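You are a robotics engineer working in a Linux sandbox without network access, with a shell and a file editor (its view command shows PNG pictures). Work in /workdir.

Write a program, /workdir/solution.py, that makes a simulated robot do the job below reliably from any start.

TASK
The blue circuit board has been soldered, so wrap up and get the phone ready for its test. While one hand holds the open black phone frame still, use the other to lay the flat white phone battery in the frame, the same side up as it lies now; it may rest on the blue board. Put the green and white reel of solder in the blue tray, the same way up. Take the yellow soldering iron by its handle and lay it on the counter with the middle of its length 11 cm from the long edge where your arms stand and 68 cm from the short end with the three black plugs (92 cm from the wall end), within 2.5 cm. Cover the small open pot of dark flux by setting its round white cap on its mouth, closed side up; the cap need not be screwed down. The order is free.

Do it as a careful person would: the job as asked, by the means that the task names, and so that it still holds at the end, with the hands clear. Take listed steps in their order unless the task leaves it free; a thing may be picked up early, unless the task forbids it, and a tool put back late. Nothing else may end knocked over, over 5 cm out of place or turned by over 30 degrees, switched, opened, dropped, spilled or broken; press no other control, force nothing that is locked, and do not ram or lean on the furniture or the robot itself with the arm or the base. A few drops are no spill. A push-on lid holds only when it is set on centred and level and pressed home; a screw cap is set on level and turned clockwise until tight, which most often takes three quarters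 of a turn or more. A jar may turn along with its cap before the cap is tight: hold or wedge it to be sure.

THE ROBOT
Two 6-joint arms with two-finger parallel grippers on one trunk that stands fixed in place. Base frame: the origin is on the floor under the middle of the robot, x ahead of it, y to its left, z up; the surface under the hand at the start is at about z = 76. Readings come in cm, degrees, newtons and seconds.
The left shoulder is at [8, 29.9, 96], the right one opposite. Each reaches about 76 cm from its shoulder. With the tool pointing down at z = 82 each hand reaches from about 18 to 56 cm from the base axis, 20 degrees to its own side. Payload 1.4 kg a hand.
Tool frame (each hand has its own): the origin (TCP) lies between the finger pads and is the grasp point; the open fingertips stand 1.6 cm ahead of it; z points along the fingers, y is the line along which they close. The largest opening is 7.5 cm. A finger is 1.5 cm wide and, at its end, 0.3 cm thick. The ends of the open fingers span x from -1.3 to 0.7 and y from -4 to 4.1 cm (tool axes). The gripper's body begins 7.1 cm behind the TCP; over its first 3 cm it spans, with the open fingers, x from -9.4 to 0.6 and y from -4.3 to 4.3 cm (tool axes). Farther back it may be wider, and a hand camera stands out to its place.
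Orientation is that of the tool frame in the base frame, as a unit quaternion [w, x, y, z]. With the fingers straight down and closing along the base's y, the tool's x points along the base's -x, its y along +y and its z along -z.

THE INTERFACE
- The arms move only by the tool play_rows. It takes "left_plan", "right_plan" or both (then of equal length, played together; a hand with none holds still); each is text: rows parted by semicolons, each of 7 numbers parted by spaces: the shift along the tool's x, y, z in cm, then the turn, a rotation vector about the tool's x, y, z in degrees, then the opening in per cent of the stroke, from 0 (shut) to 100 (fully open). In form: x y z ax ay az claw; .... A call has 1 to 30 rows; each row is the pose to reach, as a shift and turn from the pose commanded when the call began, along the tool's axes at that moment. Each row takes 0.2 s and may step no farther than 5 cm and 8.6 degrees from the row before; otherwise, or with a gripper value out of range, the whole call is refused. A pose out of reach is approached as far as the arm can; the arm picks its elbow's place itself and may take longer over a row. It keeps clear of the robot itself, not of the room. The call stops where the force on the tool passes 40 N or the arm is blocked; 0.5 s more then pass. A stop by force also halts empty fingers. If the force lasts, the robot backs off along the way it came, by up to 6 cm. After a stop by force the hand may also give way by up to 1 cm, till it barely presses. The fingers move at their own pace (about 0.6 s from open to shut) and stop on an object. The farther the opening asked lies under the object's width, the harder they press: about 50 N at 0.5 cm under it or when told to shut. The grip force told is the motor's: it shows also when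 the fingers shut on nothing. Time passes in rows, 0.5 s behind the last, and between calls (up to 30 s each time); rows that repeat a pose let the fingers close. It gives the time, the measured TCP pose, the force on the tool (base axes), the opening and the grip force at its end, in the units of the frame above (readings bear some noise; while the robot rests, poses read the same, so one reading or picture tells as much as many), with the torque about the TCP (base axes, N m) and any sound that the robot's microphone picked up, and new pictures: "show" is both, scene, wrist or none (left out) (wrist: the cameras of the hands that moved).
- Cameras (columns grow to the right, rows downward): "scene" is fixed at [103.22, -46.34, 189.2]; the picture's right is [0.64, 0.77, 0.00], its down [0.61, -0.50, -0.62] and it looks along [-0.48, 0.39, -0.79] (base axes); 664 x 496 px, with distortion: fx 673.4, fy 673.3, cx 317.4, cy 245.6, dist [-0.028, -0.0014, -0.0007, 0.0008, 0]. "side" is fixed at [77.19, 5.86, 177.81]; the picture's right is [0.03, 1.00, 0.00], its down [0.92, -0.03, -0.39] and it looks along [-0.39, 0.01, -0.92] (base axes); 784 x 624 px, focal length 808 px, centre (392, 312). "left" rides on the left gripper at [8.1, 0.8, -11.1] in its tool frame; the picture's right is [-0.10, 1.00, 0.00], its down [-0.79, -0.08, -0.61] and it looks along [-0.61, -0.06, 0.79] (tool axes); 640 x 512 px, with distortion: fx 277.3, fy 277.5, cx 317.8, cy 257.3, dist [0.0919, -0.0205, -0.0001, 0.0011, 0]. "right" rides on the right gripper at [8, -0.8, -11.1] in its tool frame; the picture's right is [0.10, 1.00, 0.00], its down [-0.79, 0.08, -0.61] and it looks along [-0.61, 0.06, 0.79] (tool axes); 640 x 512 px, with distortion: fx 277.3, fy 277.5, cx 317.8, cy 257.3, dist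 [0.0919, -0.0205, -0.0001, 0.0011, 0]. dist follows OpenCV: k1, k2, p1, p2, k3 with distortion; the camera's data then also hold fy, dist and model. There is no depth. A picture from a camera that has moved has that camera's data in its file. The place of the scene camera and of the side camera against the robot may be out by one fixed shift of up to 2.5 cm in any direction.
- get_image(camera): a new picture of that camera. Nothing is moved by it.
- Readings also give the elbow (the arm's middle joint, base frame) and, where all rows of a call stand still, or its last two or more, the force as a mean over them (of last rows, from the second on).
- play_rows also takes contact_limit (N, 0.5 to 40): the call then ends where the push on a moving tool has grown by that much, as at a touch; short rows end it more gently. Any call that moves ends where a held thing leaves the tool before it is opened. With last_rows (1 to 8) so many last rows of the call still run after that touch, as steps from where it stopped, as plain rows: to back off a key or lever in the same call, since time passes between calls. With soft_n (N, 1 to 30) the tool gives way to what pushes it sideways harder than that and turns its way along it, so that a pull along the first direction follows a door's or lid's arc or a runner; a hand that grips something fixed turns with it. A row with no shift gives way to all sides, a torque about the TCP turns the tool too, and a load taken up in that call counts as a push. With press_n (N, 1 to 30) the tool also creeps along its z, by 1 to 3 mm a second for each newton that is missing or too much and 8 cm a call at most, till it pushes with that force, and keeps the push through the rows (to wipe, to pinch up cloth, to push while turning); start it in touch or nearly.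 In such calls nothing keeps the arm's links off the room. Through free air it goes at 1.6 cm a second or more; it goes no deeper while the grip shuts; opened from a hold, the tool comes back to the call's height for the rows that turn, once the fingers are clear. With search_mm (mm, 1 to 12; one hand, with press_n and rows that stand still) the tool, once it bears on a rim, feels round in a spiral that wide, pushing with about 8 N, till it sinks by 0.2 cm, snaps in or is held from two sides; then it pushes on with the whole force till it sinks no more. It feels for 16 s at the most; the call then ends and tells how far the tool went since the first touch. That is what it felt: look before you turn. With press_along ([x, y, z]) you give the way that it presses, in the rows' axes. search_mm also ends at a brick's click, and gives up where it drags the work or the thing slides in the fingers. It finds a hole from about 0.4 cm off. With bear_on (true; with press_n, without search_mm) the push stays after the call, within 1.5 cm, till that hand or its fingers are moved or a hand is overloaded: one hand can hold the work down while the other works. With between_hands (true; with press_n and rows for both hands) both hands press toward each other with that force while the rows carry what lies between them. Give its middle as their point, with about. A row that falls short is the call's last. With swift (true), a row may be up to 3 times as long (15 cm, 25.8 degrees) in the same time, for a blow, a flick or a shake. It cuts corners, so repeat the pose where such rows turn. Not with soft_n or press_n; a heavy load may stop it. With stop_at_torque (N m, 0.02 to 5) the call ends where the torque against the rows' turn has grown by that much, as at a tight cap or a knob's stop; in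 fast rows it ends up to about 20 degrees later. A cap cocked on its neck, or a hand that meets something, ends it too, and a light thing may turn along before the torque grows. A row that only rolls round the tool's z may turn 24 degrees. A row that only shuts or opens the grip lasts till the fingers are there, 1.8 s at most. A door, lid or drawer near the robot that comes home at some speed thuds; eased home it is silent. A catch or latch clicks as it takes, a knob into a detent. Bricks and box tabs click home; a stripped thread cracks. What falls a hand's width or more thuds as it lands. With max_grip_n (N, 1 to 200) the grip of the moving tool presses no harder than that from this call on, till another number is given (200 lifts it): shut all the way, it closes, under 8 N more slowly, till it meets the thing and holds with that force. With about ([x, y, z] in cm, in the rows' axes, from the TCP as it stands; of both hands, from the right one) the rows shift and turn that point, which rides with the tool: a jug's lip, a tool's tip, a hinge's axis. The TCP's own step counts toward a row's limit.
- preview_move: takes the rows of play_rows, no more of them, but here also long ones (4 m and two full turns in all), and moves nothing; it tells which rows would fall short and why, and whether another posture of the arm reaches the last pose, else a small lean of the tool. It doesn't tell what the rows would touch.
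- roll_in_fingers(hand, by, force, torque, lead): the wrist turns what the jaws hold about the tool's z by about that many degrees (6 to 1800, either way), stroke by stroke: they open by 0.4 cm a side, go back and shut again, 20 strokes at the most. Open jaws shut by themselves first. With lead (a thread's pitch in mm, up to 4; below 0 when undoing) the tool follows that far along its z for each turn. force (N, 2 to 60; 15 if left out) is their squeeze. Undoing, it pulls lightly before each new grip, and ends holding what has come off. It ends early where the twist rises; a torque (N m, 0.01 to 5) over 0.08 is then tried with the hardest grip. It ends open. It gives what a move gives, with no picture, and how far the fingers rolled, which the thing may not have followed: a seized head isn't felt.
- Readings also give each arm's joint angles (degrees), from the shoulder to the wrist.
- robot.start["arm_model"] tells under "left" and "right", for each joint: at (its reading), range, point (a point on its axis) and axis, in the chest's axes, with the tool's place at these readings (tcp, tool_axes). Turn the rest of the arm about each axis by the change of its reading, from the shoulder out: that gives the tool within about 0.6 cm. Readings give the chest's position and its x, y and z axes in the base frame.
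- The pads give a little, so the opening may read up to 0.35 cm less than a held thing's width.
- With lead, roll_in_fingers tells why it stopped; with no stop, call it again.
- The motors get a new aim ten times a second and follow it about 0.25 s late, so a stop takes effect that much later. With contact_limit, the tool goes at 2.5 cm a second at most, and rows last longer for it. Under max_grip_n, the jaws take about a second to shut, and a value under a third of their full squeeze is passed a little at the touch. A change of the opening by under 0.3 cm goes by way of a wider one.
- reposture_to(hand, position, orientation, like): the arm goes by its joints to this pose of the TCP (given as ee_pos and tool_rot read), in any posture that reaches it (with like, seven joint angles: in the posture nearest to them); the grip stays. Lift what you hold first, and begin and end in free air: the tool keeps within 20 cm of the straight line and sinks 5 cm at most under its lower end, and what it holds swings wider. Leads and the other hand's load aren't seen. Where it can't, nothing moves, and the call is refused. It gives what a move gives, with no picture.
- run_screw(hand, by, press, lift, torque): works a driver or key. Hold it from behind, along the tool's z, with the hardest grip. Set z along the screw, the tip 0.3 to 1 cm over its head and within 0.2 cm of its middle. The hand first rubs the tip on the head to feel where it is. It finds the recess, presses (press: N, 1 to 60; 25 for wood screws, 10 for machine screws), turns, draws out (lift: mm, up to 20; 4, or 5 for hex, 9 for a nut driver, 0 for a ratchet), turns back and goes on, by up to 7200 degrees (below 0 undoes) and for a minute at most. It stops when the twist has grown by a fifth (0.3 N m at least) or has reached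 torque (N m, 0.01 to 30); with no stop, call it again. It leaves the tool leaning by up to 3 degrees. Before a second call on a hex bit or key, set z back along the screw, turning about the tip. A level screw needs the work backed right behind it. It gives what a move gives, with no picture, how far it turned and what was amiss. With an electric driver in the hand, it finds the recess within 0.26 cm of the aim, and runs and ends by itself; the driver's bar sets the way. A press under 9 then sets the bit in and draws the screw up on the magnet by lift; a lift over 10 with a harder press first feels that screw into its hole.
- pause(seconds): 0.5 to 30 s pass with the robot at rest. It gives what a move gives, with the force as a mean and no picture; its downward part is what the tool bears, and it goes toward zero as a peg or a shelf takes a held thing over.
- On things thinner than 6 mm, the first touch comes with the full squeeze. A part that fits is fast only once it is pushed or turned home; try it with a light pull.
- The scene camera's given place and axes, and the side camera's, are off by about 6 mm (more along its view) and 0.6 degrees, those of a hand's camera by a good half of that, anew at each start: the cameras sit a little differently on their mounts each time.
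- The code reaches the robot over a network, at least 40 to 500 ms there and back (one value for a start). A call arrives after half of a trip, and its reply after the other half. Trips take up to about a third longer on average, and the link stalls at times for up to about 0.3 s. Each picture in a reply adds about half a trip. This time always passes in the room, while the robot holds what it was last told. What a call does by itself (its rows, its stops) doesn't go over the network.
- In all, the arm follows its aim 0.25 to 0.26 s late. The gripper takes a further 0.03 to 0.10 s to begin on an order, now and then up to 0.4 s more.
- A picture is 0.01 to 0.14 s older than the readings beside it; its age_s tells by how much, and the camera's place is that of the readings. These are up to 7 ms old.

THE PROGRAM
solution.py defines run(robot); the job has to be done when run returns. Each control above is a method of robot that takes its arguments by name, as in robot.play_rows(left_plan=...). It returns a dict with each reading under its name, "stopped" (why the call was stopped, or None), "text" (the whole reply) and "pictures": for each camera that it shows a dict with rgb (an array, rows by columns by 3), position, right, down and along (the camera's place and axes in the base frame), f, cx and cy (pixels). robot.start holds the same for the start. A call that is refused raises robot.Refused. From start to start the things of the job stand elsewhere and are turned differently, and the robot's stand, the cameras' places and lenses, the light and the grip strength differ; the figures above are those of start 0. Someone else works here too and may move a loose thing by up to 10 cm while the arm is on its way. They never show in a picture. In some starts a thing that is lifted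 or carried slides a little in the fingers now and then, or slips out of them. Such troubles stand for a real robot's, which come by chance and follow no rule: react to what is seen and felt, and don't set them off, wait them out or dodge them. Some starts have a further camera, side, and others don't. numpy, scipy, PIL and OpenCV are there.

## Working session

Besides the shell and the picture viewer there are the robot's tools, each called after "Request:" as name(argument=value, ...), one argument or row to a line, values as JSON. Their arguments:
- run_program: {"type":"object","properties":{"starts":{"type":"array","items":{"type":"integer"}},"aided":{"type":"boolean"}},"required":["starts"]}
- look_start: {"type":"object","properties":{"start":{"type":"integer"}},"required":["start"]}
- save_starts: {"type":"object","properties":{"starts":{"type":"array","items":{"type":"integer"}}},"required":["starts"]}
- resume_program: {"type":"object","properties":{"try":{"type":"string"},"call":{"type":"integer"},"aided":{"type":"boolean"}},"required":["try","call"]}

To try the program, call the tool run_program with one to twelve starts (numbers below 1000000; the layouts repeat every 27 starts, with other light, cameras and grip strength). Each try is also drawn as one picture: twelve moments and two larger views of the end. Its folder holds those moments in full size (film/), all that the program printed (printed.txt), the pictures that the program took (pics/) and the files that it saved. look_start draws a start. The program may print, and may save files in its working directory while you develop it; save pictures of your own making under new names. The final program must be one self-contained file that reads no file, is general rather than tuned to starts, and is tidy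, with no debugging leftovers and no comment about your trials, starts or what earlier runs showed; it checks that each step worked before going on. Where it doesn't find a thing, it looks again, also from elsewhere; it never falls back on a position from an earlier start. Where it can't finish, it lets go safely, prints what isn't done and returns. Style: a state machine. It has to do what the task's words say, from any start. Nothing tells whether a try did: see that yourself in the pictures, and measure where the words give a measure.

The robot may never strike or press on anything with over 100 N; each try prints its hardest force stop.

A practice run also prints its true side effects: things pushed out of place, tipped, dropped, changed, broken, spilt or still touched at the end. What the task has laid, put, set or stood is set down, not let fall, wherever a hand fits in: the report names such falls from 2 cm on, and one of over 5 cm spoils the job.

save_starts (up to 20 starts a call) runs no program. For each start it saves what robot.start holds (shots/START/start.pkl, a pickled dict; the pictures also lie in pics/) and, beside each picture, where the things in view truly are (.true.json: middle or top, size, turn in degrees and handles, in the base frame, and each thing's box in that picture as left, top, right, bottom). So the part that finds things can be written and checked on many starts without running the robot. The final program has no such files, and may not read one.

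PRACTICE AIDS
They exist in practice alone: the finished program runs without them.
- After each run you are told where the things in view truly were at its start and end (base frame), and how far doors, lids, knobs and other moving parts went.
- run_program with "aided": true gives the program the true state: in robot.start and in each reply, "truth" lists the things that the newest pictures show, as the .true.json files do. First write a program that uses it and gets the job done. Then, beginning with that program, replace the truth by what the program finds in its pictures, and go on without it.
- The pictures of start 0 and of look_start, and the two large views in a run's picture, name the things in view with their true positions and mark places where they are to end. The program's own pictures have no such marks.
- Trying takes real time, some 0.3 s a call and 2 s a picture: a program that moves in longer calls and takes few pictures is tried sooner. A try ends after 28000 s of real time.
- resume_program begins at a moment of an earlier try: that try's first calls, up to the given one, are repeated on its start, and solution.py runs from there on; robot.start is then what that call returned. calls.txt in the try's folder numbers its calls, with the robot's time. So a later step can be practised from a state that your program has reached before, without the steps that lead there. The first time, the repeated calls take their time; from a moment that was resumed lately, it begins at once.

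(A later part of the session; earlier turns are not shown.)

```bash
cd /workdir && cat dev/parts/70_job.py
```

```text
# ---------------------------------------------------------------- the four chores

def find(kind, views, centre, radius):
    """Pose of a thing in these views, or None."""
    score, place = max((kind.search(views, centre, radius, base) for base in kind.bases), key=lambda fit: fit[0])
    dbg("   find", kind.name, score, place[:3, 3], yaw_of(place))  # DBG
    return place if score >= kind.least else None


def confirm(kind, place, view, slack):
    """Make sure from close by that a thing still lies where it was seen. Gives its pose in this view."""
    score, seen = kind.search([view], place[:2, 3], slack + 1.5, place[2, 3] - COUNTER, yaw_of(place), 20)
    turned = abs(wrap(yaw_of(seen) - yaw_of(place), kind.period)) if kind.period else 0
    dbg("   confirm", kind.name, score, (seen - place)[:2, 3], turned)  # DBG
    if score < 0.25 * kind.least or apart(seen, place) > slack or turned > 12:
        raise Trouble(f"the {kind.name} is no longer where it was")
    return seen


class Ground:
    """What lies on the counter around a point."""

    def __init__(self, views, point, radius):
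        self.grid = Grid.around(point, radius, 0.15)
        self.found = traits(*mosaic(views, self.grid, 0.3), self.grid)

    def share(self, trait, points):
        """How much of this trait there is at those of the points that were seen."""
        cells = self.grid.cell(points)
        return self.found[trait][cells].sum() / (self.found["seen"][cells].sum() + 1)


def patch(xs, ys):
    return np.array([(x, y, 0) for x in xs for y in ys])


class Chore:
    """One thing to be carried to its goal by one hand."""

    kind = target = None  # the thing, and what it is to end in or on
    side, force, lean, rolls = "left", 15, 28, (0,)
    litter = "no white"  # the trait of what the fingertips should not come down on
    hover = 0.0  # of the fingertips over the thing's base; at 0 they feel for it
    lift, slack = 3.0, 0.8  # how high it is carried, and how far a close look may place it from a look from above

    def __init__(self, job):
        self.places, self.job = job.places, job
        self.arm = getattr(job.rig, self.side)
        self.kinds = [kind for kind in (self.target, self.kind) if kind]
        self.tries, self.done = 0, False

    @property
    def known(self):
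        return all(kind in self.places for kind in self.kinds)

    def grips(self):
        """Ways to take the thing: offset along it, turn of the hand against it, its width there, and a cost."""
        yaw = yaw_of(self.places[self.kind])
        return [(0, turned - yaw, 2 * self.kind.body.half[0], (turned / 90) ** 2) for turned in range(-60, 61, 15)]

    def goals(self):
        """Poses in which the thing may end, each with a cost."""
        raise NotImplementedError

    def fulfilled(self):
        raise NotImplementedError

    def crowding(self, hand, gap):
        """The cost of coming near other things with the hand in this pose."""
        if POT not in self.places or self.target is POT:
            return 0
        pot = np.array([(*xy, z) for xy in POT.body.outline(1.0)[0] for z in (2, 3.5, POT.height)])
        return 30 * ramp(clearance(hand, gap, apply(self.places[POT], pot)), 1.2, 0) ** 2

    def check_target(self, view):
        """Make sure, with the thing held over its target, that the target is still there."""

    def see(self, views, kind):
        """Pose of the thing or its target in these views, or None."""
        return find(kind, views, self.places[kind][:2, 3], 13)

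    def round_goals(self, base):
        place, target = self.places[self.kind], self.places[self.target]
        return [(flat_pose(*target[:2, 3], yaw_of(place) + turned, target[2, 3] + base), 0) for turned in range(-60, 61, 20)]


class LayIron(Chore):
    kind, force, lean, rolls, litter, hover, slack = IRON, 35, 30, (0, 8, 16), "dark", 0.4, 3.5
    wish = "lay the soldering iron at its place on the counter"

    @property
    def spot(self):
        return self.job.corner @ pose((11, 68, 0))

    def grips(self):
        return [(offset, turned, 2.0, abs(offset + 1) / 3) for offset in (0, -1, -2.5, -4) for turned in (0, 180)]

    def goals(self):
        """Across the counter, tip to the front, the iron has most room and its cord hardly moves."""
        ground = Ground(sum(self.job.overview.values(), []), self.spot[:2, 3], 16)
        outline = patch(np.linspace(-13.5, 13.5, 40), (-1.5, 0, 1.5))
        goals = []
        for yaw in range(130, 250, 10):
            for aside in (-1, 0, 1):
                goal = self.spot @ flat_pose(0, 0, yaw, 0) @ pose((0, aside, 0))
                points = apply(goal, outline)
                points = points[apply(np.linalg.inv(self.job.corner), points)[:, 0] > 1]
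                taken = ground.share("dark", points) + ground.share("blue", points)
                cost = 25 * taken + ((yaw - 190) / 25) ** 2 + 0.6 * abs(aside)
                goals += [(goal @ pose_about(np.array([0, 0, 1.1]), (np.radians(spin), 0, 0)), cost + abs(spin) / 40)
                          for spin in range(-24, 25, 8)]
        return goals

    def fulfilled(self):
        return apart(self.places[IRON], self.spot) < 1.8


class StowReel(Chore):
    kind, target, side, force, litter, hover, lift, slack = REEL, TRAY, "right", 20, "blue", 1.2, 3.6, 1.0
    wish = "put the reel of solder in the tray"

    def see(self, views, kind):
        """The reel's y is laid through the print on its label."""
        place = super().see(views, kind)
        if place is None or kind is TRAY:
            return place
        ring = np.outer(np.arange(0.9, 1.95, 0.1), np.exp(1j * np.radians(np.arange(0, 360, 4)))).ravel()
        points = apply(place, np.c_[ring.real, ring.imag, np.full(len(ring), REEL.height)])
        shade = sum(view.sample(view.rgb, view.project(points)).mean((1, 2)) for view in views)
        return place @ flat_pose(0, 0, np.degrees(np.angle(shade @ ring ** 2)) / 2, 0)

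    def grips(self):
        """The stiff end of the wire sticks out at a fixed angle to the print; a finger on it would tip the reel."""
        return [(offset, turned, width, cost + 4 * ramp(abs(wrap(turned - 33, 180)), 45, 25))
                for offset, turned, width, cost in super().grips()]

    def goals(self):
        return self.round_goals(0.4)

    def check_target(self, view):
        floor = apply(self.places[TRAY], patch(np.linspace(-4, 4, 17), np.linspace(-5, 5, 21)))
        dbg("   tray", Ground([view], floor.mean(0), 8).share("blue", floor))  # DBG
        if Ground([view], floor.mean(0), 8).share("blue", floor) < 0.8:
            raise Trouble("the tray is no longer where it was")

    def fulfilled(self):
        reel = np.linalg.inv(self.places[TRAY]) @ self.places[REEL]
        return (np.abs(reel[:3, 3]) < (2.0, 5.0, 1.0)).all() and tilt_of(reel) < 8


class FitBattery(Chore):
    kind, target, force, lean = BATTERY, FRAME, 20, 26
    wish = "lay the battery in the phone frame while the other hand holds it"
    press, frame_was_held = None, False

    @property
    def frame(self):
        """The frame's pose, with x pointing away from the hand that holds it."""
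        frame = self.places[FRAME]
        return frame if frame[1, 0] > 0 else frame @ flat_pose(0, 0, 180, 0)

    def grips(self):
        across = [(offset, turned, 4.5, offset ** 2 / 2) for offset in (0, -0.7, 0.7, -1.4, 1.4) for turned in (0, 180)]
        return across + [(0, turned, 6.3, 1.5) for turned in (90, 270)]

    def goals(self):
        if IRON in self.places:
            iron = apply(np.linalg.inv(self.frame) @ self.places[IRON], patch(np.linspace(-13, 13, 27), [0]))
            if FRAME.body.distance(iron[:, 0], iron[:, 1]).min() < 0:
                raise Trouble("the iron lies over the frame")
        # The other hand presses on the frame's end, swung outward to leave room.
        spot = apply(self.frame, np.array([-7.1, 1.0, FRAME.height]))
        self.press = hand_pose(spot, np.clip(yaw_of(self.frame) - 90, -20, 10), 28, 33)
        return [(self.frame @ flat_pose(along, 0, yaw, 0.5), along - 1.6) for yaw in (0, 180) for along in (1.6, 2.3)]

    def crowding(self, hand, gap):
        near = apart(hand, self.frame) < 4
        other_hand = 20 * ramp(clearance(hand, gap, hand_points(self.press, 0)), 2.5, 0) ** 2 if near else 0
        return super().crowding(hand, gap) + other_hand

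    def fulfilled(self):
        battery = np.linalg.inv(self.frame) @ self.places[BATTERY]
        corners = apply(battery, patch(*np.outer(BATTERY.body.half, (-1, 1))))
        return self.frame_was_held and (np.abs(corners[:, :2]) < (7.2, 3.7)).all() and battery[2, 3] < 1.0


class CoverPot(Chore):
    kind, target, lift, slack = CAP, POT, 7.5, 0.6
    wish = "cover the flux pot with its cap"
    SEAT = 4.2  # height of the cap's lower edge when it sits on the pot

    @property
    def on_pot(self):
        return self.places[CAP][2, 3] > COUNTER + 3

    def see(self, views, kind):
        if self.on_pot and find(POT, views, self.places[POT][:2, 3], 2) is None:
            seat = shifted(self.places[POT], z=self.SEAT)
            guesses = [shifted(seat, *0.25 * way[:2], tilt) @ pose(rotation=turn(tilt * np.cross((0, 0, 1), way)))
                       for way in (flat_pose(0, 0, yaw)[:3, 0] for yaw in range(0, 360, 45)) for tilt in (0, 0.23)]
            cap = max((fit_rim(CAP, guess, views) for guess in guesses), key=lambda fit: rim_support(CAP, fit, views))
            dbg("   find lid", rim_support(CAP, cap, views), cap[:3, 3], tilt_of(cap), cap[:2, 2])  # DBG
            if rim_support(CAP, cap, views) > 0.55:
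                return cap if kind is CAP else flat_pose(*(cap[:2, 3] - 0.75 * cap[:2, 2]), 0, self.places[POT][2, 3])
        return super().see(views, kind)

    def goals(self):
        return self.round_goals(self.SEAT)

    def check_target(self, view):
        confirm(POT, self.places[POT], view, 0.8)

    def fulfilled(self):
        return self.on_pot and tilt_of(self.places[CAP]) < 6


class Plan:
    """How a chore's thing is taken and where it is put: the easiest way that keeps clear of other things."""

    def __init__(self, chore, views):
        place = chore.places[chore.kind]
        self.chore, self.cost, self.place = chore, np.inf, place if tilt_of(place) > 5 else levelled(place)
        goals = sorted(chore.goals(), key=lambda goal: goal[1])
        for cost, pick, width, gap in sorted(self.picks(views), key=lambda option: option[0]):
            cost += self.effort(pick, gap) if cost < self.cost else 0
            for goal, extra in goals:
                put = goal @ np.linalg.inv(self.place) @ pick
                total = cost + extra + ((heading(put) - heading(pick)) / 200) ** 2 + (4 * put[2, 1]) ** 2
                if total < self.cost and (total := total + self.effort(put, min(width + 1.2, STROKE))) < self.cost:
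                    self.cost, self.pick, self.goal, self.width, self.gap = total, pick, goal, width, gap
        if self.cost == np.inf:
            raise Trouble(f"no grip on the {chore.kind.name} is in reach")
        put = self.goal @ np.linalg.inv(self.place) @ self.pick  # DBG
        dbg("   plan", self.cost, "heading", heading(self.pick), heading(put), "lean", np.degrees(np.arcsin(-self.pick[2, 0])), "roll", np.degrees(np.arcsin([self.pick[2, 1], put[2, 1]])), "width", self.width, "offset", (np.linalg.inv(self.place) @ self.pick @ np.r_[GRIP_POINT, 1])[0], "goal", self.goal[:3, 3], yaw_of(self.goal))  # DBG

    def picks(self, views):
        """Cost, pose of the hand, width of the thing and opening of the fingers for each way to take it."""
        chore, ground = self.chore, Ground(views, self.place[:2, 3], 10)
        slant = self.place @ np.linalg.inv(levelled(self.place))
        for offset, turned, width, cost in chore.grips():
            gap, seat = min(width + 1.8, STROKE), levelled(self.place) @ flat_pose(offset, 0, turned, 0)
            for side in (-1, 1):
                swept = patch(np.linspace(-1.0, 0.8, 10), side * np.linspace(width / 2 + 0.3, gap / 2 + 0.6, 7))
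                cost += 12 * ground.share(chore.litter, apply(seat, swept))
            for lean in (20, 24, 28, 32, 35, 38):
                for roll in chore.rolls:
                    pick = slant @ hand_pose(seat[:3, 3] + (0, 0, chore.hover), yaw_of(seat), lean, roll, gap)
                    yield cost + ((lean - chore.lean) / 10) ** 2 + (roll / 10) ** 2, pick, width, gap

    def effort(self, hand, gap):
        if abs(heading(hand)) > 118:
            return np.inf
        return strain(self.chore.arm, shifted(hand, z=4)) + self.chore.crowding(hand, gap)


# ---------------------------------------------------------------- the state machine

# Tool position, yaw and lean of the left and of the right hand for the pictures that take in the whole counter.
SURVEY = (
    (((40, 32, 97), 0, 0), ((39, -16, 96), 0, 0)),
    (((49, 36, 95), 0, 7), ((49, -16, 94), 20, 10)),
    (((54, 36, 91), 10, 20), ((47, -6, 91), 65, 20)),
    (((49, 22, 92), 55, 10), ((50, -24, 91), 0, 15)),
    (((47, 32, 91), -65, 15), ((55, -34, 93), 0, 20)),
    (((48, 14, 94), -20, 9), ((47, -30, 94), -45, 5)),
    (((55, 10, 91), -25, 25), ((43, -55, 93), -25, 8)),
    (((41, 13, 96), 0, 1), ((38, -48, 96), -15, 0)),
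)
SURVEY_SHIFTS = ((0, 0, 0), (-3, 2, 1), (0, -2, -1))
MOST_TRIES = 6
MOST_TRIES = 3  # DBG


class Job:
    """Each state is a method that returns the next state."""

    def __init__(self, robot):
        self.rig = Rig(robot)
        self.places, self.overview, self.corner = {}, {}, None
        self.chores = [chore(self) for chore in (LayIron, StowReel, FitBattery, CoverPot)]
        self.chore = self.plan = self.views = self.in_hand = self.seat = self.low_side = None
        self.surveys, self.reviews, self.calibrated = 0, 0, False
        self.troubles = self.setbacks = 0  # in all, and in a row

    def run(self):
        state = self.survey
        while state and self.setbacks < 8:
            dbg(state.__name__, self.chore.kind.name if self.chore else "")  # DBG
            try:
                state, self.setbacks = state(), 0
            except Trouble as trouble:
                print(f"{state.__name__}: {trouble}")
                self.troubles, self.setbacks = self.troubles + 1, self.setbacks + 1
                state = self.recover if self.setbacks < 5 and state != self.finish else self.finish
        for chore in self.chores:
            if not chore.done:
                print("Not done:", chore.wish)

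    def survey(self):
        """Look over the whole counter: calibrate the arms on it, then find its corner and the things."""
        rig, shift = self.rig, SURVEY_SHIFTS[self.surveys % len(SURVEY_SHIFTS)]
        self.surveys += 1
        if self.surveys > 8:
            return self.finish
        views = []
        for arm in rig.arms:
            rig.park(arm)
        for spots in SURVEY:
            rig.move({arm: shifted(tool_pose(*spot), *shift) for arm, spot in zip(rig.arms, spots)}, 0.8)
            views.append(rig.look(*rig.arms))
        self.overview = {arm: list(own) for arm, own in zip(rig.arms, zip(*views))}
        if not self.calibrated:
            if not all(calibrate(arm, own) for arm, own in self.overview.items()):
                return self.survey
            join(rig.right, self.overview[rig.right], self.overview[rig.left])
            self.calibrated = True
            dbg("   errors", *[repr(arm.errors.tolist()) for arm in rig.arms])  # DBG
        if self.corner is None:
            self.corner = counter_corner(self.overview[rig.left], self.overview[rig.right])
            dbg("   corner", self.corner is not None and apply(self.corner, np.array([11, 68, 0])))  # DBG
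        for chore in self.chores:
            for kind in () if chore.done else chore.kinds:
                place = find(kind, self.overview[chore.arm], (53, 25 if chore.side == "left" else -26), 28)
                if place is not None:
                    self.places[kind] = place
        if (self.corner is None or not all(chore.known for chore in self.chores)) and self.surveys < len(SURVEY_SHIFTS):
            return self.survey
        return self.choose

    def choose(self):
        for self.chore in self.chores:
            if self.chore.known and self.corner is not None and not self.chore.done and self.chore.tries <= MOST_TRIES:
                for arm in self.rig.arms:
                    if arm is not self.chore.arm:
                        self.rig.park(arm)
                return self.locate
        return self.review

    def look_down(self, arm, place):
        self.rig.rise(arm, TRAVEL)
        arm.opening = 100.0
        views = []
        for aside in (6, -6):
            self.rig.go(arm, viewpoint(arm, place[:3, 3], aside), 0.8)
            views += self.rig.look(arm)
        return views

    def locate(self):
        """Look at the thing and its target from above. This also tells whether the chore is done."""
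        chore, seen_from = self.chore, None
        for kind in chore.kinds:
            for _ in range(2):
                if seen_from is None or apart(seen_from, self.places[kind]) > 4:
                    seen_from = self.places[kind]
                    self.views = self.look_down(chore.arm, seen_from)
                place = chore.see(self.views, kind)
                if place is None:
                    chore.tries += 1
                    return self.survey
                self.places[kind] = place
                if apart(seen_from, place) <= 4:
                    break
        chore.done = chore.fulfilled()
        chore.tries += not chore.done
        if chore.done or chore.tries > MOST_TRIES:
            return self.choose
        return self.face_cap if chore.kind is CAP and chore.on_pot else self.approach

    def approach(self):
        rig, chore, arm = self.rig, self.chore, self.chore.arm
        self.plan = plan = Plan(chore, self.views)
        arm.opening = 100 * plan.gap / STROKE
        rig.go(arm, at_height(plan.pick, max(TRAVEL, plan.pick[2, 3] + 6)))
        rig.go(arm, shifted(plan.pick, z=3.8), 0.5)
        confirm(chore.kind, plan.place, *rig.look(arm), chore.slack * (3 + chore.tries) / 4)
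        return self.grasp

    def grasp(self):
        rig, chore, arm, plan = self.rig, self.chore, self.chore.arm, self.plan
        height = rig.lower(arm, plan.pick, -0.2 if chore.hover else 0.8)
        dbg("   height", height)  # DBG
        if height > 0.7:
            raise Trouble(f"the fingers met something beside the {chore.kind.name}")
        rig.grip(arm, 0, chore.force)
        self.views = rig.look(arm)
        dbg("   gap", arm.gap)  # DBG
        if not plan.width - 0.55 < arm.gap < plan.width + 0.35:
            raise Trouble(f"the fingers did not close on the {chore.kind.name}")
        self.in_hand = np.linalg.inv(arm.tool) @ plan.place
        self.in_hand[1, 3] -= apply(self.in_hand, np.array([0, 0, chore.kind.height / 2]))[1]  # the fingers centre it
        plan.pick = arm.tool
        return self.lift

    @property
    def put(self):
        return self.plan.goal @ np.linalg.inv(self.in_hand)

    def check_load(self):
        if self.chore.arm.gap < self.plan.width - 0.8:
            raise Trouble(f"the {self.chore.kind.name} slipped out of the fingers")

    def lift(self):
        chore, plan = self.chore, self.plan
        lift = chore.lift
        way = np.linspace(plan.place[:2, 3], plan.goal[:2, 3], 20)
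        if POT in self.places and np.linalg.norm(way - self.places[POT][:2, 3], axis=1).min() < 6.5:
            lift = max(lift, POT.height + 1.6)
        self.rig.rise(chore.arm, plan.pick[2, 3] + max(COUNTER + lift - plan.place[2, 3], 2))
        self.check_load()
        return self.hold if chore.target is FRAME else self.carry

    def hold(self):
        """With the battery waiting beside the frame, the other hand presses the frame's near corner down."""
        rig, frame, press, arm = self.rig, self.chore.frame, self.chore.press, self.rig.right
        rig.go(rig.left, at_height(shifted(self.put, *10 * frame[:3, 0]), rig.left.tool[2, 3]), 0.6)
        self.check_load()
        rig.go(arm, at_height(press, TRAVEL + 2))
        press = shifted(press, *(confirm(FRAME, frame, *rig.look(arm), 2.0) - frame)[:2, 3])
        arm.opening = 0.0
        rig.go(arm, shifted(press, z=3.5), 0.3)
        height = rig.lower(arm, press, 0.8, push=2.3)
        dbg("   height", height, arm.force)  # DBG
        if not -0.45 < height < 1.0:
            raise Trouble("the fingers missed the frame")
        self.chore.frame_was_held = True
        return self.carry

    def carry(self):
        rig, chore, arm = self.rig, self.chore, self.chore.arm
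        rig.go(arm, at_height(self.put, arm.tool[2, 3]), 0.6)
        view, = rig.look(arm)
        self.check_load()
        body = np.array([(*xy, z) for xy in chore.kind.body.outline(0.5)[0] for z in (0, chore.kind.height)])
        view.hide(apply(arm.tool @ self.in_hand, body), 3)
        chore.check_target(view)
        return self.cover if chore.target is POT else self.set_down

    def let_go(self, arm):
        self.rig.grip(arm, arm.gap + 1.2)
        self.in_hand = None
        self.rig.rise(arm, max(TRAVEL, arm.tool[2, 3] + 4))

    def set_down(self):
        rig, chore, arm = self.rig, self.chore, self.chore.arm
        height = rig.lower(arm, self.put, 1.0)
        dbg("   height", height)  # DBG
        self.check_load()
        if not -1.0 < height < 1.5:
            raise Trouble(f"the {chore.kind.name} did not come to rest where it should")
        self.places[chore.kind] = self.plan.goal
        self.let_go(arm)
        if chore.target is FRAME:
            rig.park(rig.right)
        return self.locate

    def cover(self):
        """The cap fits closely, so it is laid on the rim a little to one side, from where a finger can slide it home."""
        rig, arm, self.seat, self.low_side = self.rig, self.chore.arm, self.put, 1
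        height = rig.lower(arm, self.seat @ pose((0, 0.18, 0)), -0.6)
        dbg("   height", height, (np.linalg.inv(self.seat) @ arm.tool)[:3, 3])  # DBG
        self.check_load()
        if height > 1.3:
            raise Trouble("the cap did not come down to the pot")
        rig.grip(arm, self.plan.width + 0.5)
        self.places[CAP], self.in_hand = self.plan.goal, None
        return self.nudge

    def face_cap(self):
        """Bring a finger over the low side of a cap that lies askew on the pot."""
        arm, low = self.chore.arm, self.places[CAP][:3, 2] * (1, 1, 0)
        low /= np.linalg.norm(low)
        middle = self.places[POT][:3, 3] + (0, 0, CoverPot.SEAT)
        hands = [hand_pose(middle, yaw, lean) for yaw in range(-80, 81, 10) for lean in (20, 28, 35)]
        self.seat = min(hands, key=lambda hand: strain(arm, hand) - 8 * abs(hand[:3, 1] @ low))
        self.low_side = np.sign(self.seat[:3, 1] @ low)
        dbg("   heading", heading(self.seat), self.seat[:3, 1] @ low)  # DBG
        self.rig.go(arm, shifted(self.seat, z=4), 0.6)
        return self.nudge

    def nudge(self):
        """With the hand off centre, close the fingers so far that one pushes the cap a little past the pot's middle."""
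        rig, arm, width = self.rig, self.chore.arm, 2 * CAP.body.half[0]
        rig.grip(arm, width + 2.4)
        rig.lower(arm, self.seat @ pose((0, -0.5 * self.low_side, 0)), -0.1)
        aside = -self.low_side * (np.linalg.inv(self.seat) @ arm.tool)[1, 3]
        dbg("   nudge", (np.linalg.inv(self.seat) @ arm.tool)[:3, 3])  # DBG
        rig.grip(arm, width + 2 * max(aside - 0.17, 0))
        self.let_go(arm)
        return self.locate

    def recover(self):
        """Put back what is still in the hand, or failing that set it down where it is, and draw both hands back."""
        rig, chore = self.rig, self.chore
        if chore and chore.target is FRAME:
            rig.park(rig.right)
        if self.in_hand is not None:
            arm, pick = chore.arm, self.plan.pick
            rig.grip(arm, 0, chore.force)
            if arm.gap > self.plan.width - 0.8:
                if self.setbacks < 3:
                    rig.rise(arm, max(self.put[2, 3], pick[2, 3]) + 2.5)
                    rig.go(arm, at_height(pick, arm.tool[2, 3]), 0.6)
                rig.lower(arm, pick if self.setbacks < 3 else at_height(arm.tool, pick[2, 3]), 1.0)
            self.places[chore.kind] = at_height(arm.tool @ self.in_hand, COUNTER)
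            self.let_go(arm)
        for arm in rig.arms:
            if arm.opening == 0 and arm.gap > 0.5:
                self.let_go(arm)
            rig.rise(arm, TRAVEL)
        if self.troubles > 25:
            return self.finish
        return self.choose if self.calibrated else self.survey

    def review(self):
        """Look at everything once more, as a later chore may have disturbed an earlier one."""
        self.reviews += 1
        if self.reviews > 1:
            return self.finish
        for chore in self.chores[:-1]:
            chore.done = False
        return self.choose

    def finish(self):
        for arm in self.rig.arms:
            self.rig.park(arm)
        return None


def run(robot):
    Job(robot).run()
```

```bash
cd /workdir && cat dev/parts/30_view.py dev/parts/50_find.py
```

```text
# ---------------------------------------------------------------- pictures

class Grid:
    """A patch of the counter as a picture from above: rows along x, columns along y."""

    def __init__(self, x0, x1, y0, y1, step=0.1):
        self.origin, self.step = np.array([x0, y0], float), step
        self.shape = (round((x1 - x0) / step), round((y1 - y0) / step))
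        self.x = (x0 + step * np.arange(self.shape[0], dtype=np.float32))[:, None]
        self.y = (y0 + step * np.arange(self.shape[1], dtype=np.float32))[None, :]

    @classmethod
    def around(cls, point, radius, step=0.1):
        return cls(point[0] - radius, point[0] + radius, point[1] - radius, point[1] + radius, step)

    def place(self, row, column):
        return self.origin + self.step * np.stack([row, column], -1)

    def cell(self, points):
        """Nearest row and column of these points."""
        index = np.round((points[..., :2] - self.origin) / self.step).astype(int)
        return tuple(np.moveaxis(np.clip(index, 0, np.array(self.shape) - 1), -1, 0))

    def blur(self, image, size):
        return cv2.GaussianBlur(image, (0, 0), size / self.step)

    def disc(self, diameter):
        return cv2.getStructuringElement(cv2.MORPH_ELLIPSE, (int(diameter / self.step) | 1,) * 2)


CAMERA = np.array([8.1, 0, -11.1])  # in the tool frame


def hand_solids(gap):
    """Corners of the two fingers, the gripper's body and its camera, in the tool frame."""
    finger = np.array([(x, y + gap / 2, z) for z, xs, ys in ((1.6, (-0.6, 0.7), (0, 0.35)), (-7.1, (-9.4, 0.7), (0, 3.0)))
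                       for x in xs for y in ys])
    body = np.array([(x, y, z) for x in (-9.4, 1.0) for y in (-6, 6) for z in (-6.4, -14)])
    camera = CAMERA + [(x, y, z) for x, z in ((1.7, 1.3), (3.1, -0.5), (-1.7, -1.3), (-0.3, -3.1)) for y in (-3, 3)]
    return [finger, finger * (1, -1, 1), body, camera]


class View:
    """A picture of a hand's camera, freed of distortion, and the pose that it was taken from."""

    SPREAD = np.r_[[0.04] * 3, np.radians([0.08] * 3)]  # of the errors that the arm's calibration leaves

    def __init__(self, arm, picture):
        self.arm, self.joints, self.gap = arm, arm.joints, arm.gap
        self.read_tool, self.errors = arm.read, np.zeros(6)
        self.read = arm.backlash @ pose(picture["position"], nearest_rotation([picture[k] for k in ("right", "down", "along")]))
        self.lens = np.array([[picture["f"], 0, picture["cx"]], [0, picture.get("fy", picture["f"]), picture["cy"]], [0, 0, 1]])
        size = picture["rgb"].shape[1::-1]
        maps = cv2.initUndistortRectifyMap(self.lens, np.array(picture.get("dist", np.zeros(5)), float), None,
                                           self.lens, size, cv2.CV_32FC1)
        self.rgb = cv2.remap(picture["rgb"], *maps, cv2.INTER_CUBIC, borderMode=cv2.BORDER_REPLICATE).astype(np.float32)
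        self.clear = cv2.remap(np.ones(size[::-1], np.uint8), *maps, cv2.INTER_NEAREST)
        self.settle()
        for solid in hand_solids(arm.gap)[:3]:
            self.hide(apply(self.tool, solid))
        self.rgb /= self.counter_colour()

    def camera_at(self, errors):
        return self.arm.correction(self.joints, errors) @ self.read @ small_pose(errors[12:]) @ small_pose(self.errors)

    def settle(self):
        """Take over the arm's present calibration."""
        self.camera = self.camera_at(self.arm.errors)
        self.tool = self.arm.correction(self.joints, self.arm.errors) @ self.read_tool

    def project(self, points, camera=None):
        camera = self.camera if camera is None else camera
        local = (points - camera[:3, 3]) @ camera[:3, :3] @ self.lens.T
        return local[..., :2] / np.maximum(local[..., 2:], 0.5)

    def hide(self, corners, margin=9):
        """Mark what lies behind this convex solid as unseen."""
        hull = cv2.convexHull(self.project(corners).astype(np.int32))
        cv2.fillConvexPoly(self.clear, hull, 0)
        cv2.polylines(self.clear, [hull], True, 0, 2 * margin)

    def sample(self, image, pixels):
        pixels = pixels.astype(np.float32).reshape(len(pixels), -1, 2)
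        return cv2.remap(image, pixels, None, cv2.INTER_LINEAR)

    def from_above(self, grid, height=0.0):
        """The picture laid onto a level plane, and its pixels per cm there (0 where it shows nothing)."""
        position = self.camera[:3, 3]
        corner = np.r_[grid.origin, COUNTER + height] - position
        mapping = self.lens @ self.camera[:3, :3].T @ np.c_[(0, grid.step, 0), (grid.step, 0, 0), corner]
        rgb, clear = (cv2.warpPerspective(image, mapping, grid.shape[::-1], flags=kind | cv2.WARP_INVERSE_MAP)
                      for image, kind in ((self.rgb, cv2.INTER_LINEAR), (self.clear, cv2.INTER_NEAREST)))
        x, y, drop = grid.x - np.float32(position[0]), grid.y - np.float32(position[1]), np.float32(-corner[2])
        along = self.camera[:3, 2].astype(np.float32)
        square = x * x + y * y + drop * drop
        ahead = x * along[0] + y * along[1] - drop * along[2] > 0
        return rgb, np.float32(self.lens[0, 0]) * drop / square * (clear & ahead & (square < (3.2 * drop) ** 2))

    def counter_colour(self):
        """The counter is the commonest bright thing in sight."""
        rgb, detail = self.from_above(Grid(*self.arm.region, 0.5))
        seen = rgb[detail > 0.25 * detail.max()] if detail.any() else self.rgb.reshape(-1, 3)
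        least = seen.min(1)
        return np.median(seen[least >= np.percentile(least, 60)], axis=0) + 1


def mosaic(views, grid, height):
    """All views blended on a level plane, the sharpest counting most, and where any of them sees it."""
    total, weight = np.zeros((*grid.shape, 3), np.float32), np.zeros(grid.shape, np.float32)
    for view in views:
        rgb, detail = view.from_above(grid, height)
        total += rgb * detail[..., None] ** 3
        weight += detail ** 3
    return (total + 1e-3) / (weight[..., None] + 1e-3), weight > 2.5 ** 3


# ---------------------------------------------------------------- finding things

def ramp(values, low, high):
    return np.clip((values - low) / (high - low), 0, 1)


def traits(rgb, seen, grid):
    """How much each place of a mosaic has of each trait, from 0 to 1."""
    red, green, blue = cv2.split(np.maximum(rgb, 0))
    grey, most = (red + green + blue) / 3, np.maximum(np.maximum(red, green), blue) + 0.05
    smooth = grid.blur(grey, 0.06)
    ink = cv2.morphologyEx(smooth, cv2.MORPH_BLACKHAT, grid.disc(0.7))
    white = ramp(grey, 0.5, 0.75) * ramp((most - np.minimum(np.minimum(red, green), blue)) / most, 0.35, 0.2)
    found = {
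        "blue": ramp((blue - red) / most, 0.2, 0.4) * ramp((blue - green) / most, 0.03, 0.12),
        "green": ramp((green - np.maximum(red, blue)) / most, 0.05, 0.2),
        "yellow": ramp((green - blue) / most, 0.2, 0.4) * ramp((red - green) / most, 0.0, 0.1) * ramp(red, 0.3, 0.5),
        "dark": ramp(most, 0.65, 0.35),
        "white": white,
        "print": cv2.dilate(ramp(ink, 0.02, 0.09), grid.disc(0.5)) * white,
    }
    found.update({"no " + name: 1 - image for name, image in found.items()})
    found["seen"] = cv2.erode(np.float32(seen), np.ones((3, 3)))
    found = {name: image * found["seen"] for name, image in found.items()}
    slope = np.dstack(np.gradient(np.log(smooth + 0.1), grid.step)) * cv2.erode(found["seen"], np.ones((3, 3)))[..., None]
    found["darker outside"] = -slope / (np.linalg.norm(slope, axis=2, keepdims=True) + 0.12)
    found["lighter outside"] = -found["darker outside"]
    return found


class Box:
    """A rectangle with round corners, whose middle lies on the x axis of a thing."""

    def __init__(self, length, width, radius=0.0, middle=0.0):
        self.half, self.radius, self.middle = np.array([length, width]) / 2, radius, middle

    def distance(self, x, y):
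        """From the outline, negative inside."""
        x, y = np.abs(x - self.middle) - self.half[0] + self.radius, np.abs(y) - self.half[1] + self.radius
        return np.hypot(np.maximum(x, 0), np.maximum(y, 0)) + np.minimum(np.maximum(x, y), 0) - self.radius

    def outline(self, step=0.2):
        """Points of the outline and their outward normals."""
        core, points, normals = self.half - self.radius, [], []
        for quarter, (sign_x, sign_y) in enumerate(((1, 1), (-1, 1), (-1, -1), (1, -1))):
            corner = core * (sign_x, sign_y)
            for angle in quarter * np.pi / 2 + np.arange(0, np.pi / 2, step / max(self.radius, 1e-3)):
                normals.append(np.array([np.cos(angle), np.sin(angle)]))
                points.append(corner + self.radius * normals[-1])
            normal = np.round([np.cos((quarter + 1) * np.pi / 2), np.sin((quarter + 1) * np.pi / 2)])
            for run in np.arange(0, 2 * core[quarter % 2], step):
                normals.append(normal)
                points.append(corner + self.radius * normal + run * np.array([-normal[1], normal[0]]))
        return np.array(points) + (self.middle, 0), np.array(normals)


def disc(diameter):
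    return Box(diameter, diameter, diameter / 2)


class Kind:
    """What a thing looks like from above.

    Each sign is a trait that holds between two distances from the outline of a box. They are sought on the
    plane at height `level`. `rim` serves a fine fit: an outline, the heights at which its near and its far side
    show, and whether it is darker outside (1) or inside (-1).
    """

    def __init__(self, name, body, height, level, period, step, least, signs, rim=None, tilt=0.001, bases=(0,)):
        self.name, self.body, self.height, self.level, self.bases = name, body, height, level, bases
        self.period, self.step, self.least, self.signs, self.rim, self.tilt = period, step, least, signs, rim, tilt
        self.reach = np.linalg.norm(body.half) + 1.5

    def scores(self, found, grid, yaw):
        """How well the thing, turned so, fits at each place of the grid."""
        along = np.arange(-round(self.reach / grid.step), round(self.reach / grid.step) + 1) * grid.step
        x, y = along[:, None], along[None, :]
        cos, sin = np.cos(np.radians(yaw)), np.sin(np.radians(yaw))
        result = 1.0
        for trait, box, inner, outer in self.signs:
            distance = box.distance(cos * x + sin * y, cos * y - sin * x)
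            area = np.clip(np.minimum(distance - inner, outer - distance) / grid.step + 0.5, 0, 1)
            area = area / area.sum()
            if found[trait].ndim == 2:
                mean = cv2.filter2D(found[trait], -1, area)
            else:
                mean = sum(cv2.filter2D(np.ascontiguousarray(found[trait][..., axis]), -1, area * normal)
                           for axis, normal in enumerate(np.gradient(distance, grid.step)))
            seen = cv2.filter2D(found["seen"], -1, area)
            result = result * np.maximum(mean + 0.4 * np.maximum(0.7 - seen, 0), 0) / np.maximum(seen, 0.7)
        return result

    def peaks(self, views, grid, yaws, base, allowed, count=1):
        """Scores and poses of the best fits."""
        found = traits(*mosaic(views, grid, base + self.level), grid)
        scores = np.array([self.scores(found, grid, yaw) * allowed for yaw in yaws])
        for _ in range(count):
            index, *cell = np.unravel_index(scores.argmax(), scores.shape)
            x, y = grid.place(*cell)
            yield scores.max(), flat_pose(x, y, yaws[index], COUNTER + base)
            unlike = np.abs(wrap(yaws - yaws[index], self.period or 360)) > 45
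            scores = scores * ((np.hypot(grid.x - x, grid.y - y) > self.body.half[1]) | unlike[:, None, None])

    def search(self, views, centre, radius, base=0.0, yaw=0.0, swing=180):
        """Score and pose of the best fit within this radius and swing, for a thing that stands `base` over the counter."""
        grid = Grid.around(centre, radius + self.reach, self.step)
        yaw_step = np.degrees(2 * self.step / (self.reach - 1.5))
        swing = min(swing, self.period / 2)
        yaws = yaw + np.arange(-swing, swing + 1e-6, yaw_step)
        fits = []
        allowed = np.hypot(grid.x - centre[0], grid.y - centre[1]) <= radius
        for _, place in self.peaks(views, grid, yaws, base, allowed, 4 if self.rim else 1):
            fine = Grid.around(place[:2, 3], 0.6 + self.reach, self.step / 2.5)
            near = yaw_of(place) + np.linspace(-0.8, 0.8, 9) * yaw_step if self.period else [0]
            score, place = next(self.peaks(views, fine, near, base, np.hypot(fine.x - place[0, 3], fine.y - place[1, 3]) <= 0.6))
            if self.rim:
                place = fit_rim(self, place, views)
                score *= rim_support(self, place, views)
            fits.append((score, place))
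        return max(fits, key=lambda fit: fit[0])


def kinds():
    tray, reel, frame = Box(10, 16, 1.0), disc(5.4), Box(15.6, 8.6, 1.0)
    battery, cap, mouth = Box(6.3, 4.5, 0.1), disc(3.45), disc(2.6)
    handle, grip, collar = Box(12.6, 1.6, 0.5, -4.0), Box(12.6, 2.4, 0.5, -4.0), Box(1.3, 1.4, 0.3, 2.95)
    return (
        Kind("tray", tray, 1.6, 0.8, 180, 0.3, 0.45,
             [("blue", tray, -2, 0), ("no blue", tray, 0, 1.2), ("no blue", Box(1, 14, 0, 5.8), -9, 0), ("no blue", Box(1, 14, 0, -5.8), -9, 0)]),
        Kind("reel", reel, 3.0, 3.0, 0, 0.15, 0.2, [("green", reel, -0.45, 0), ("white", reel, -1.9, -0.55), ("dark", reel, -9, -2.3)],
             rim=(disc(4.5), 3.15, 3.15, 1), tilt=0.3, bases=(0, 0.7, 1.4)),
        Kind("iron", Box(26.9, 2.2, 0.5), 2.2, 1.1, 360, 0.3, 0.45,
             [("yellow", handle, -9, 0), ("no yellow", grip, 0, 0.9), ("dark", collar, -9, 0)]),
        Kind("frame", frame, 0.7, 0.35, 180, 0.25, 0.14,
             [("dark", frame, -0.7, 0), ("no dark", frame, 0, 0.8), ("no white", frame, -9, 0), ("no dark", frame, -1.7, -1.0)],
             rim=(frame, 0.1, 0.65, -1)),
        Kind("battery", battery, 0.55, 0.55, 180, 0.12, 0.15,
             [("darker outside", battery, -0.1, 0.1), ("white", battery, -9, 0), ("print", battery, -9, -0.5)], rim=(battery, 0.5, 0.5, 1), tilt=0.1),
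        Kind("cap", cap, 0.95, 0.95, 0, 0.1, 0.38,
             [("darker outside", cap, -0.08, 0.08), ("white", cap, -9, -0.1), ("no print", cap, -9, -0.4)], rim=(cap, 0.87, 0.87, 1), tilt=0.3),
        Kind("pot", disc(3.1), 4.7, 4.7, 0, 0.1, 0.28,
             [("lighter outside", mouth, -0.15, 0.15), ("dark", mouth, -9, -0.25), ("no dark", mouth, 0.2, 0.5)], rim=(mouth, 4.8, 4.8, -1)),
    )


TRAY, REEL, IRON, FRAME, BATTERY, CAP, POT = kinds()


def rim_offsets(kind, place, view, span):
    """Points and normals of a thing's rim, how far outward of each the picture has an edge, and how sure that is."""
    box, near, far, polarity = kind.rim
    points, normals = box.outline()
    facing = (normals * (apply(np.linalg.inv(place), view.camera[:3, 3])[:2] - points)).sum(1) > 0
    points, normals = apply(place, np.c_[points, np.where(facing, near, far)]), normals @ place[:3, :2].T
    tangents = np.cross(place[:3, 2], normals)
    pixels = view.project(points)
    outward, along = ((view.project(points + 0.01 * way) - pixels) / 0.01 for way in (normals, tangents))
    along /= np.linalg.norm(along, axis=1, keepdims=True) + 1e-9
    across = along[:, ::-1] * (1, -1)
    detail = (across * outward).sum(1)
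    across, detail = across * np.sign(detail)[:, None], np.abs(detail) + 1e-6
    steps = np.arange(-14, 14.1, 0.5)
    probes = pixels[:, None] + across[:, None] * steps[:, None]
    shade = sum(view.sample(view.rgb, probes + along[:, None] * side).mean(2) for side in (-1, 0, 1)) / 3
    clear = view.sample(np.float32(view.clear), probes) > 0.99
    fall = polarity * (shade[:, :-4] - shade[:, 4:]) * (clear[:, :-4] & clear[:, 4:])
    offsets = steps[2:-2] / detail[:, None]
    peaks = (fall > np.roll(fall, 1, 1)) & (fall >= np.roll(fall, -1, 1)) & (np.abs(steps[2:-2]) < 12.5)
    index = (np.sqrt(np.maximum(fall, 0)) * peaks * np.exp(-(offsets / span) ** 2 / 2)).argmax(1)
    before, peak, after = (fall[np.arange(len(fall)), np.clip(index + k, 0, fall.shape[1] - 1)] for k in (-1, 0, 1))
    offset = (steps[2:-2][index] + 0.25 * (after - before) / np.maximum(2 * peak - before - after, 1e-6)) / detail
    return points, normals, offset, ramp(peak, 0.01, 0.08) * (index > 0) * (detail > 3) * detail


def fit_rim(kind, place, views):
    """The pose at which a thing's rim meets the edges in these views. Its height and tilt take several views."""
    start = place
    spread = np.array([1, 1, 0.3, kind.tilt, kind.tilt, 0.1]) * (1 if len(views) > 1 else (1, 1, 0.01, 0.01, 0.01, 1))
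    for span in (0.25, 0.2, 0.15, 0.12, 0.08, 0.06, 0.06):
        gone = np.r_[0, 0, place[2, 3] - start[2, 3], np.cross(start[:3, 2], place[:3, 2])[:2], 0]
        rows, misses = [np.diag(1 / spread)], [-gone / spread]
        for view in views:
            points, normals, offsets, weight = rim_offsets(kind, place, view, span)
            rays = points - view.camera[:3, 3]
            across = normals - np.outer((normals * rays).sum(1) / (rays @ place[:3, 2]), place[:3, 2])
            weight = weight * 0.5 / (1 + (offsets / span) ** 2)
            rows.append(np.c_[across, np.cross(points - place[:3, 3], across)] * weight[:, None])
            misses.append(offsets * weight)
        step = np.linalg.lstsq(np.vstack(rows), np.concatenate(misses), rcond=None)[0]
        place = pose(place[:3, 3] + step[:3], turn(step[3:]) @ place[:3, :3])
    return place


def rim_support(kind, place, views):
    """The share of a thing's rim at which these views have an edge."""
    seen, met = 0, 0
    for view in views:
        points, _, offsets, weight = rim_offsets(kind, place, view, 0.06)
        clear = view.sample(np.float32(view.clear), view.project(points))[:, 0] > 0.99
        if clear.mean() > 0.4:
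            seen, met = seen + clear.sum(), met + (clear & (weight > 2) & (np.abs(offsets) < 0.08)).sum()
    return met / max(seen, 0.8 * len(points))


def near_edge(views):
    """Pose of a point on the counter's near edge: x points across the counter, y along the edge."""
    grid = Grid(*views[0].arm.region)
    rgb, seen = mosaic(views, grid, 0.0)
    grey = grid.blur(rgb.mean(2), 0.08)
    bare_behind = np.roll(cv2.erode(ramp(grey, 0.6, 0.8) * seen, np.ones((9, 9))), -9, axis=0)
    rise = np.clip(np.gradient(grey, axis=0), -0.03, 0.03) * cv2.erode(np.float32(seen), np.ones((5, 5))) * bare_behind
    x, y, best = grid.x + 0 * grid.y, grid.y + 0 * grid.x, (-np.inf, 0, 0)
    for angle in np.radians(np.arange(-12, 12.01, 0.15)):
        lines = np.round((x * np.cos(angle) + y * np.sin(angle)) / grid.step).astype(int).ravel()
        votes = np.bincount(lines, rise.ravel())
        best = max(best, (votes.max(), votes.argmax() * grid.step, angle))
    views[0].arm.dbg = best  # DBG
    return flat_pose(0, 0, np.degrees(best[2]), 0) @ pose((best[1], 0, COUNTER))


def counter_corner(left_views, right_views):
    """Pose of the counter's near corner at the plug end, or None unless both hands agree on its edge."""
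    edge, grid = near_edge(right_views), Grid(*right_views[0].arm.region)
    gap, angle = difference(edge, near_edge(left_views))
    rgb, seen = mosaic(right_views, grid, 0.0)
    along = np.arange(grid.y.min() + 2, -40, grid.step)
    strip = grid.cell(apply(edge, np.array([[(u, v, 0) for u in np.arange(0.8, 6, 0.2)] for v in along])))
    top = np.maximum(ramp(grid.blur(rgb.mean(2), 0.08), 0.7, 0.88), traits(rgb, seen, grid)["blue"])
    profile = ((top - 0.55) * seen)[strip].mean(1)
    end = np.cumsum(profile).argmin()
    dbg("   edge", gap, angle, profile[max(end - 30, 0):end].mean(), profile[end:end + 30].mean())  # DBG
    if gap > 5 or angle > 5 or end < 30 or profile[end:end + 30].mean() - profile[end - 30:end].mean() < 0.35:
        return None
    return edge @ pose((0, along[end], 0))
```

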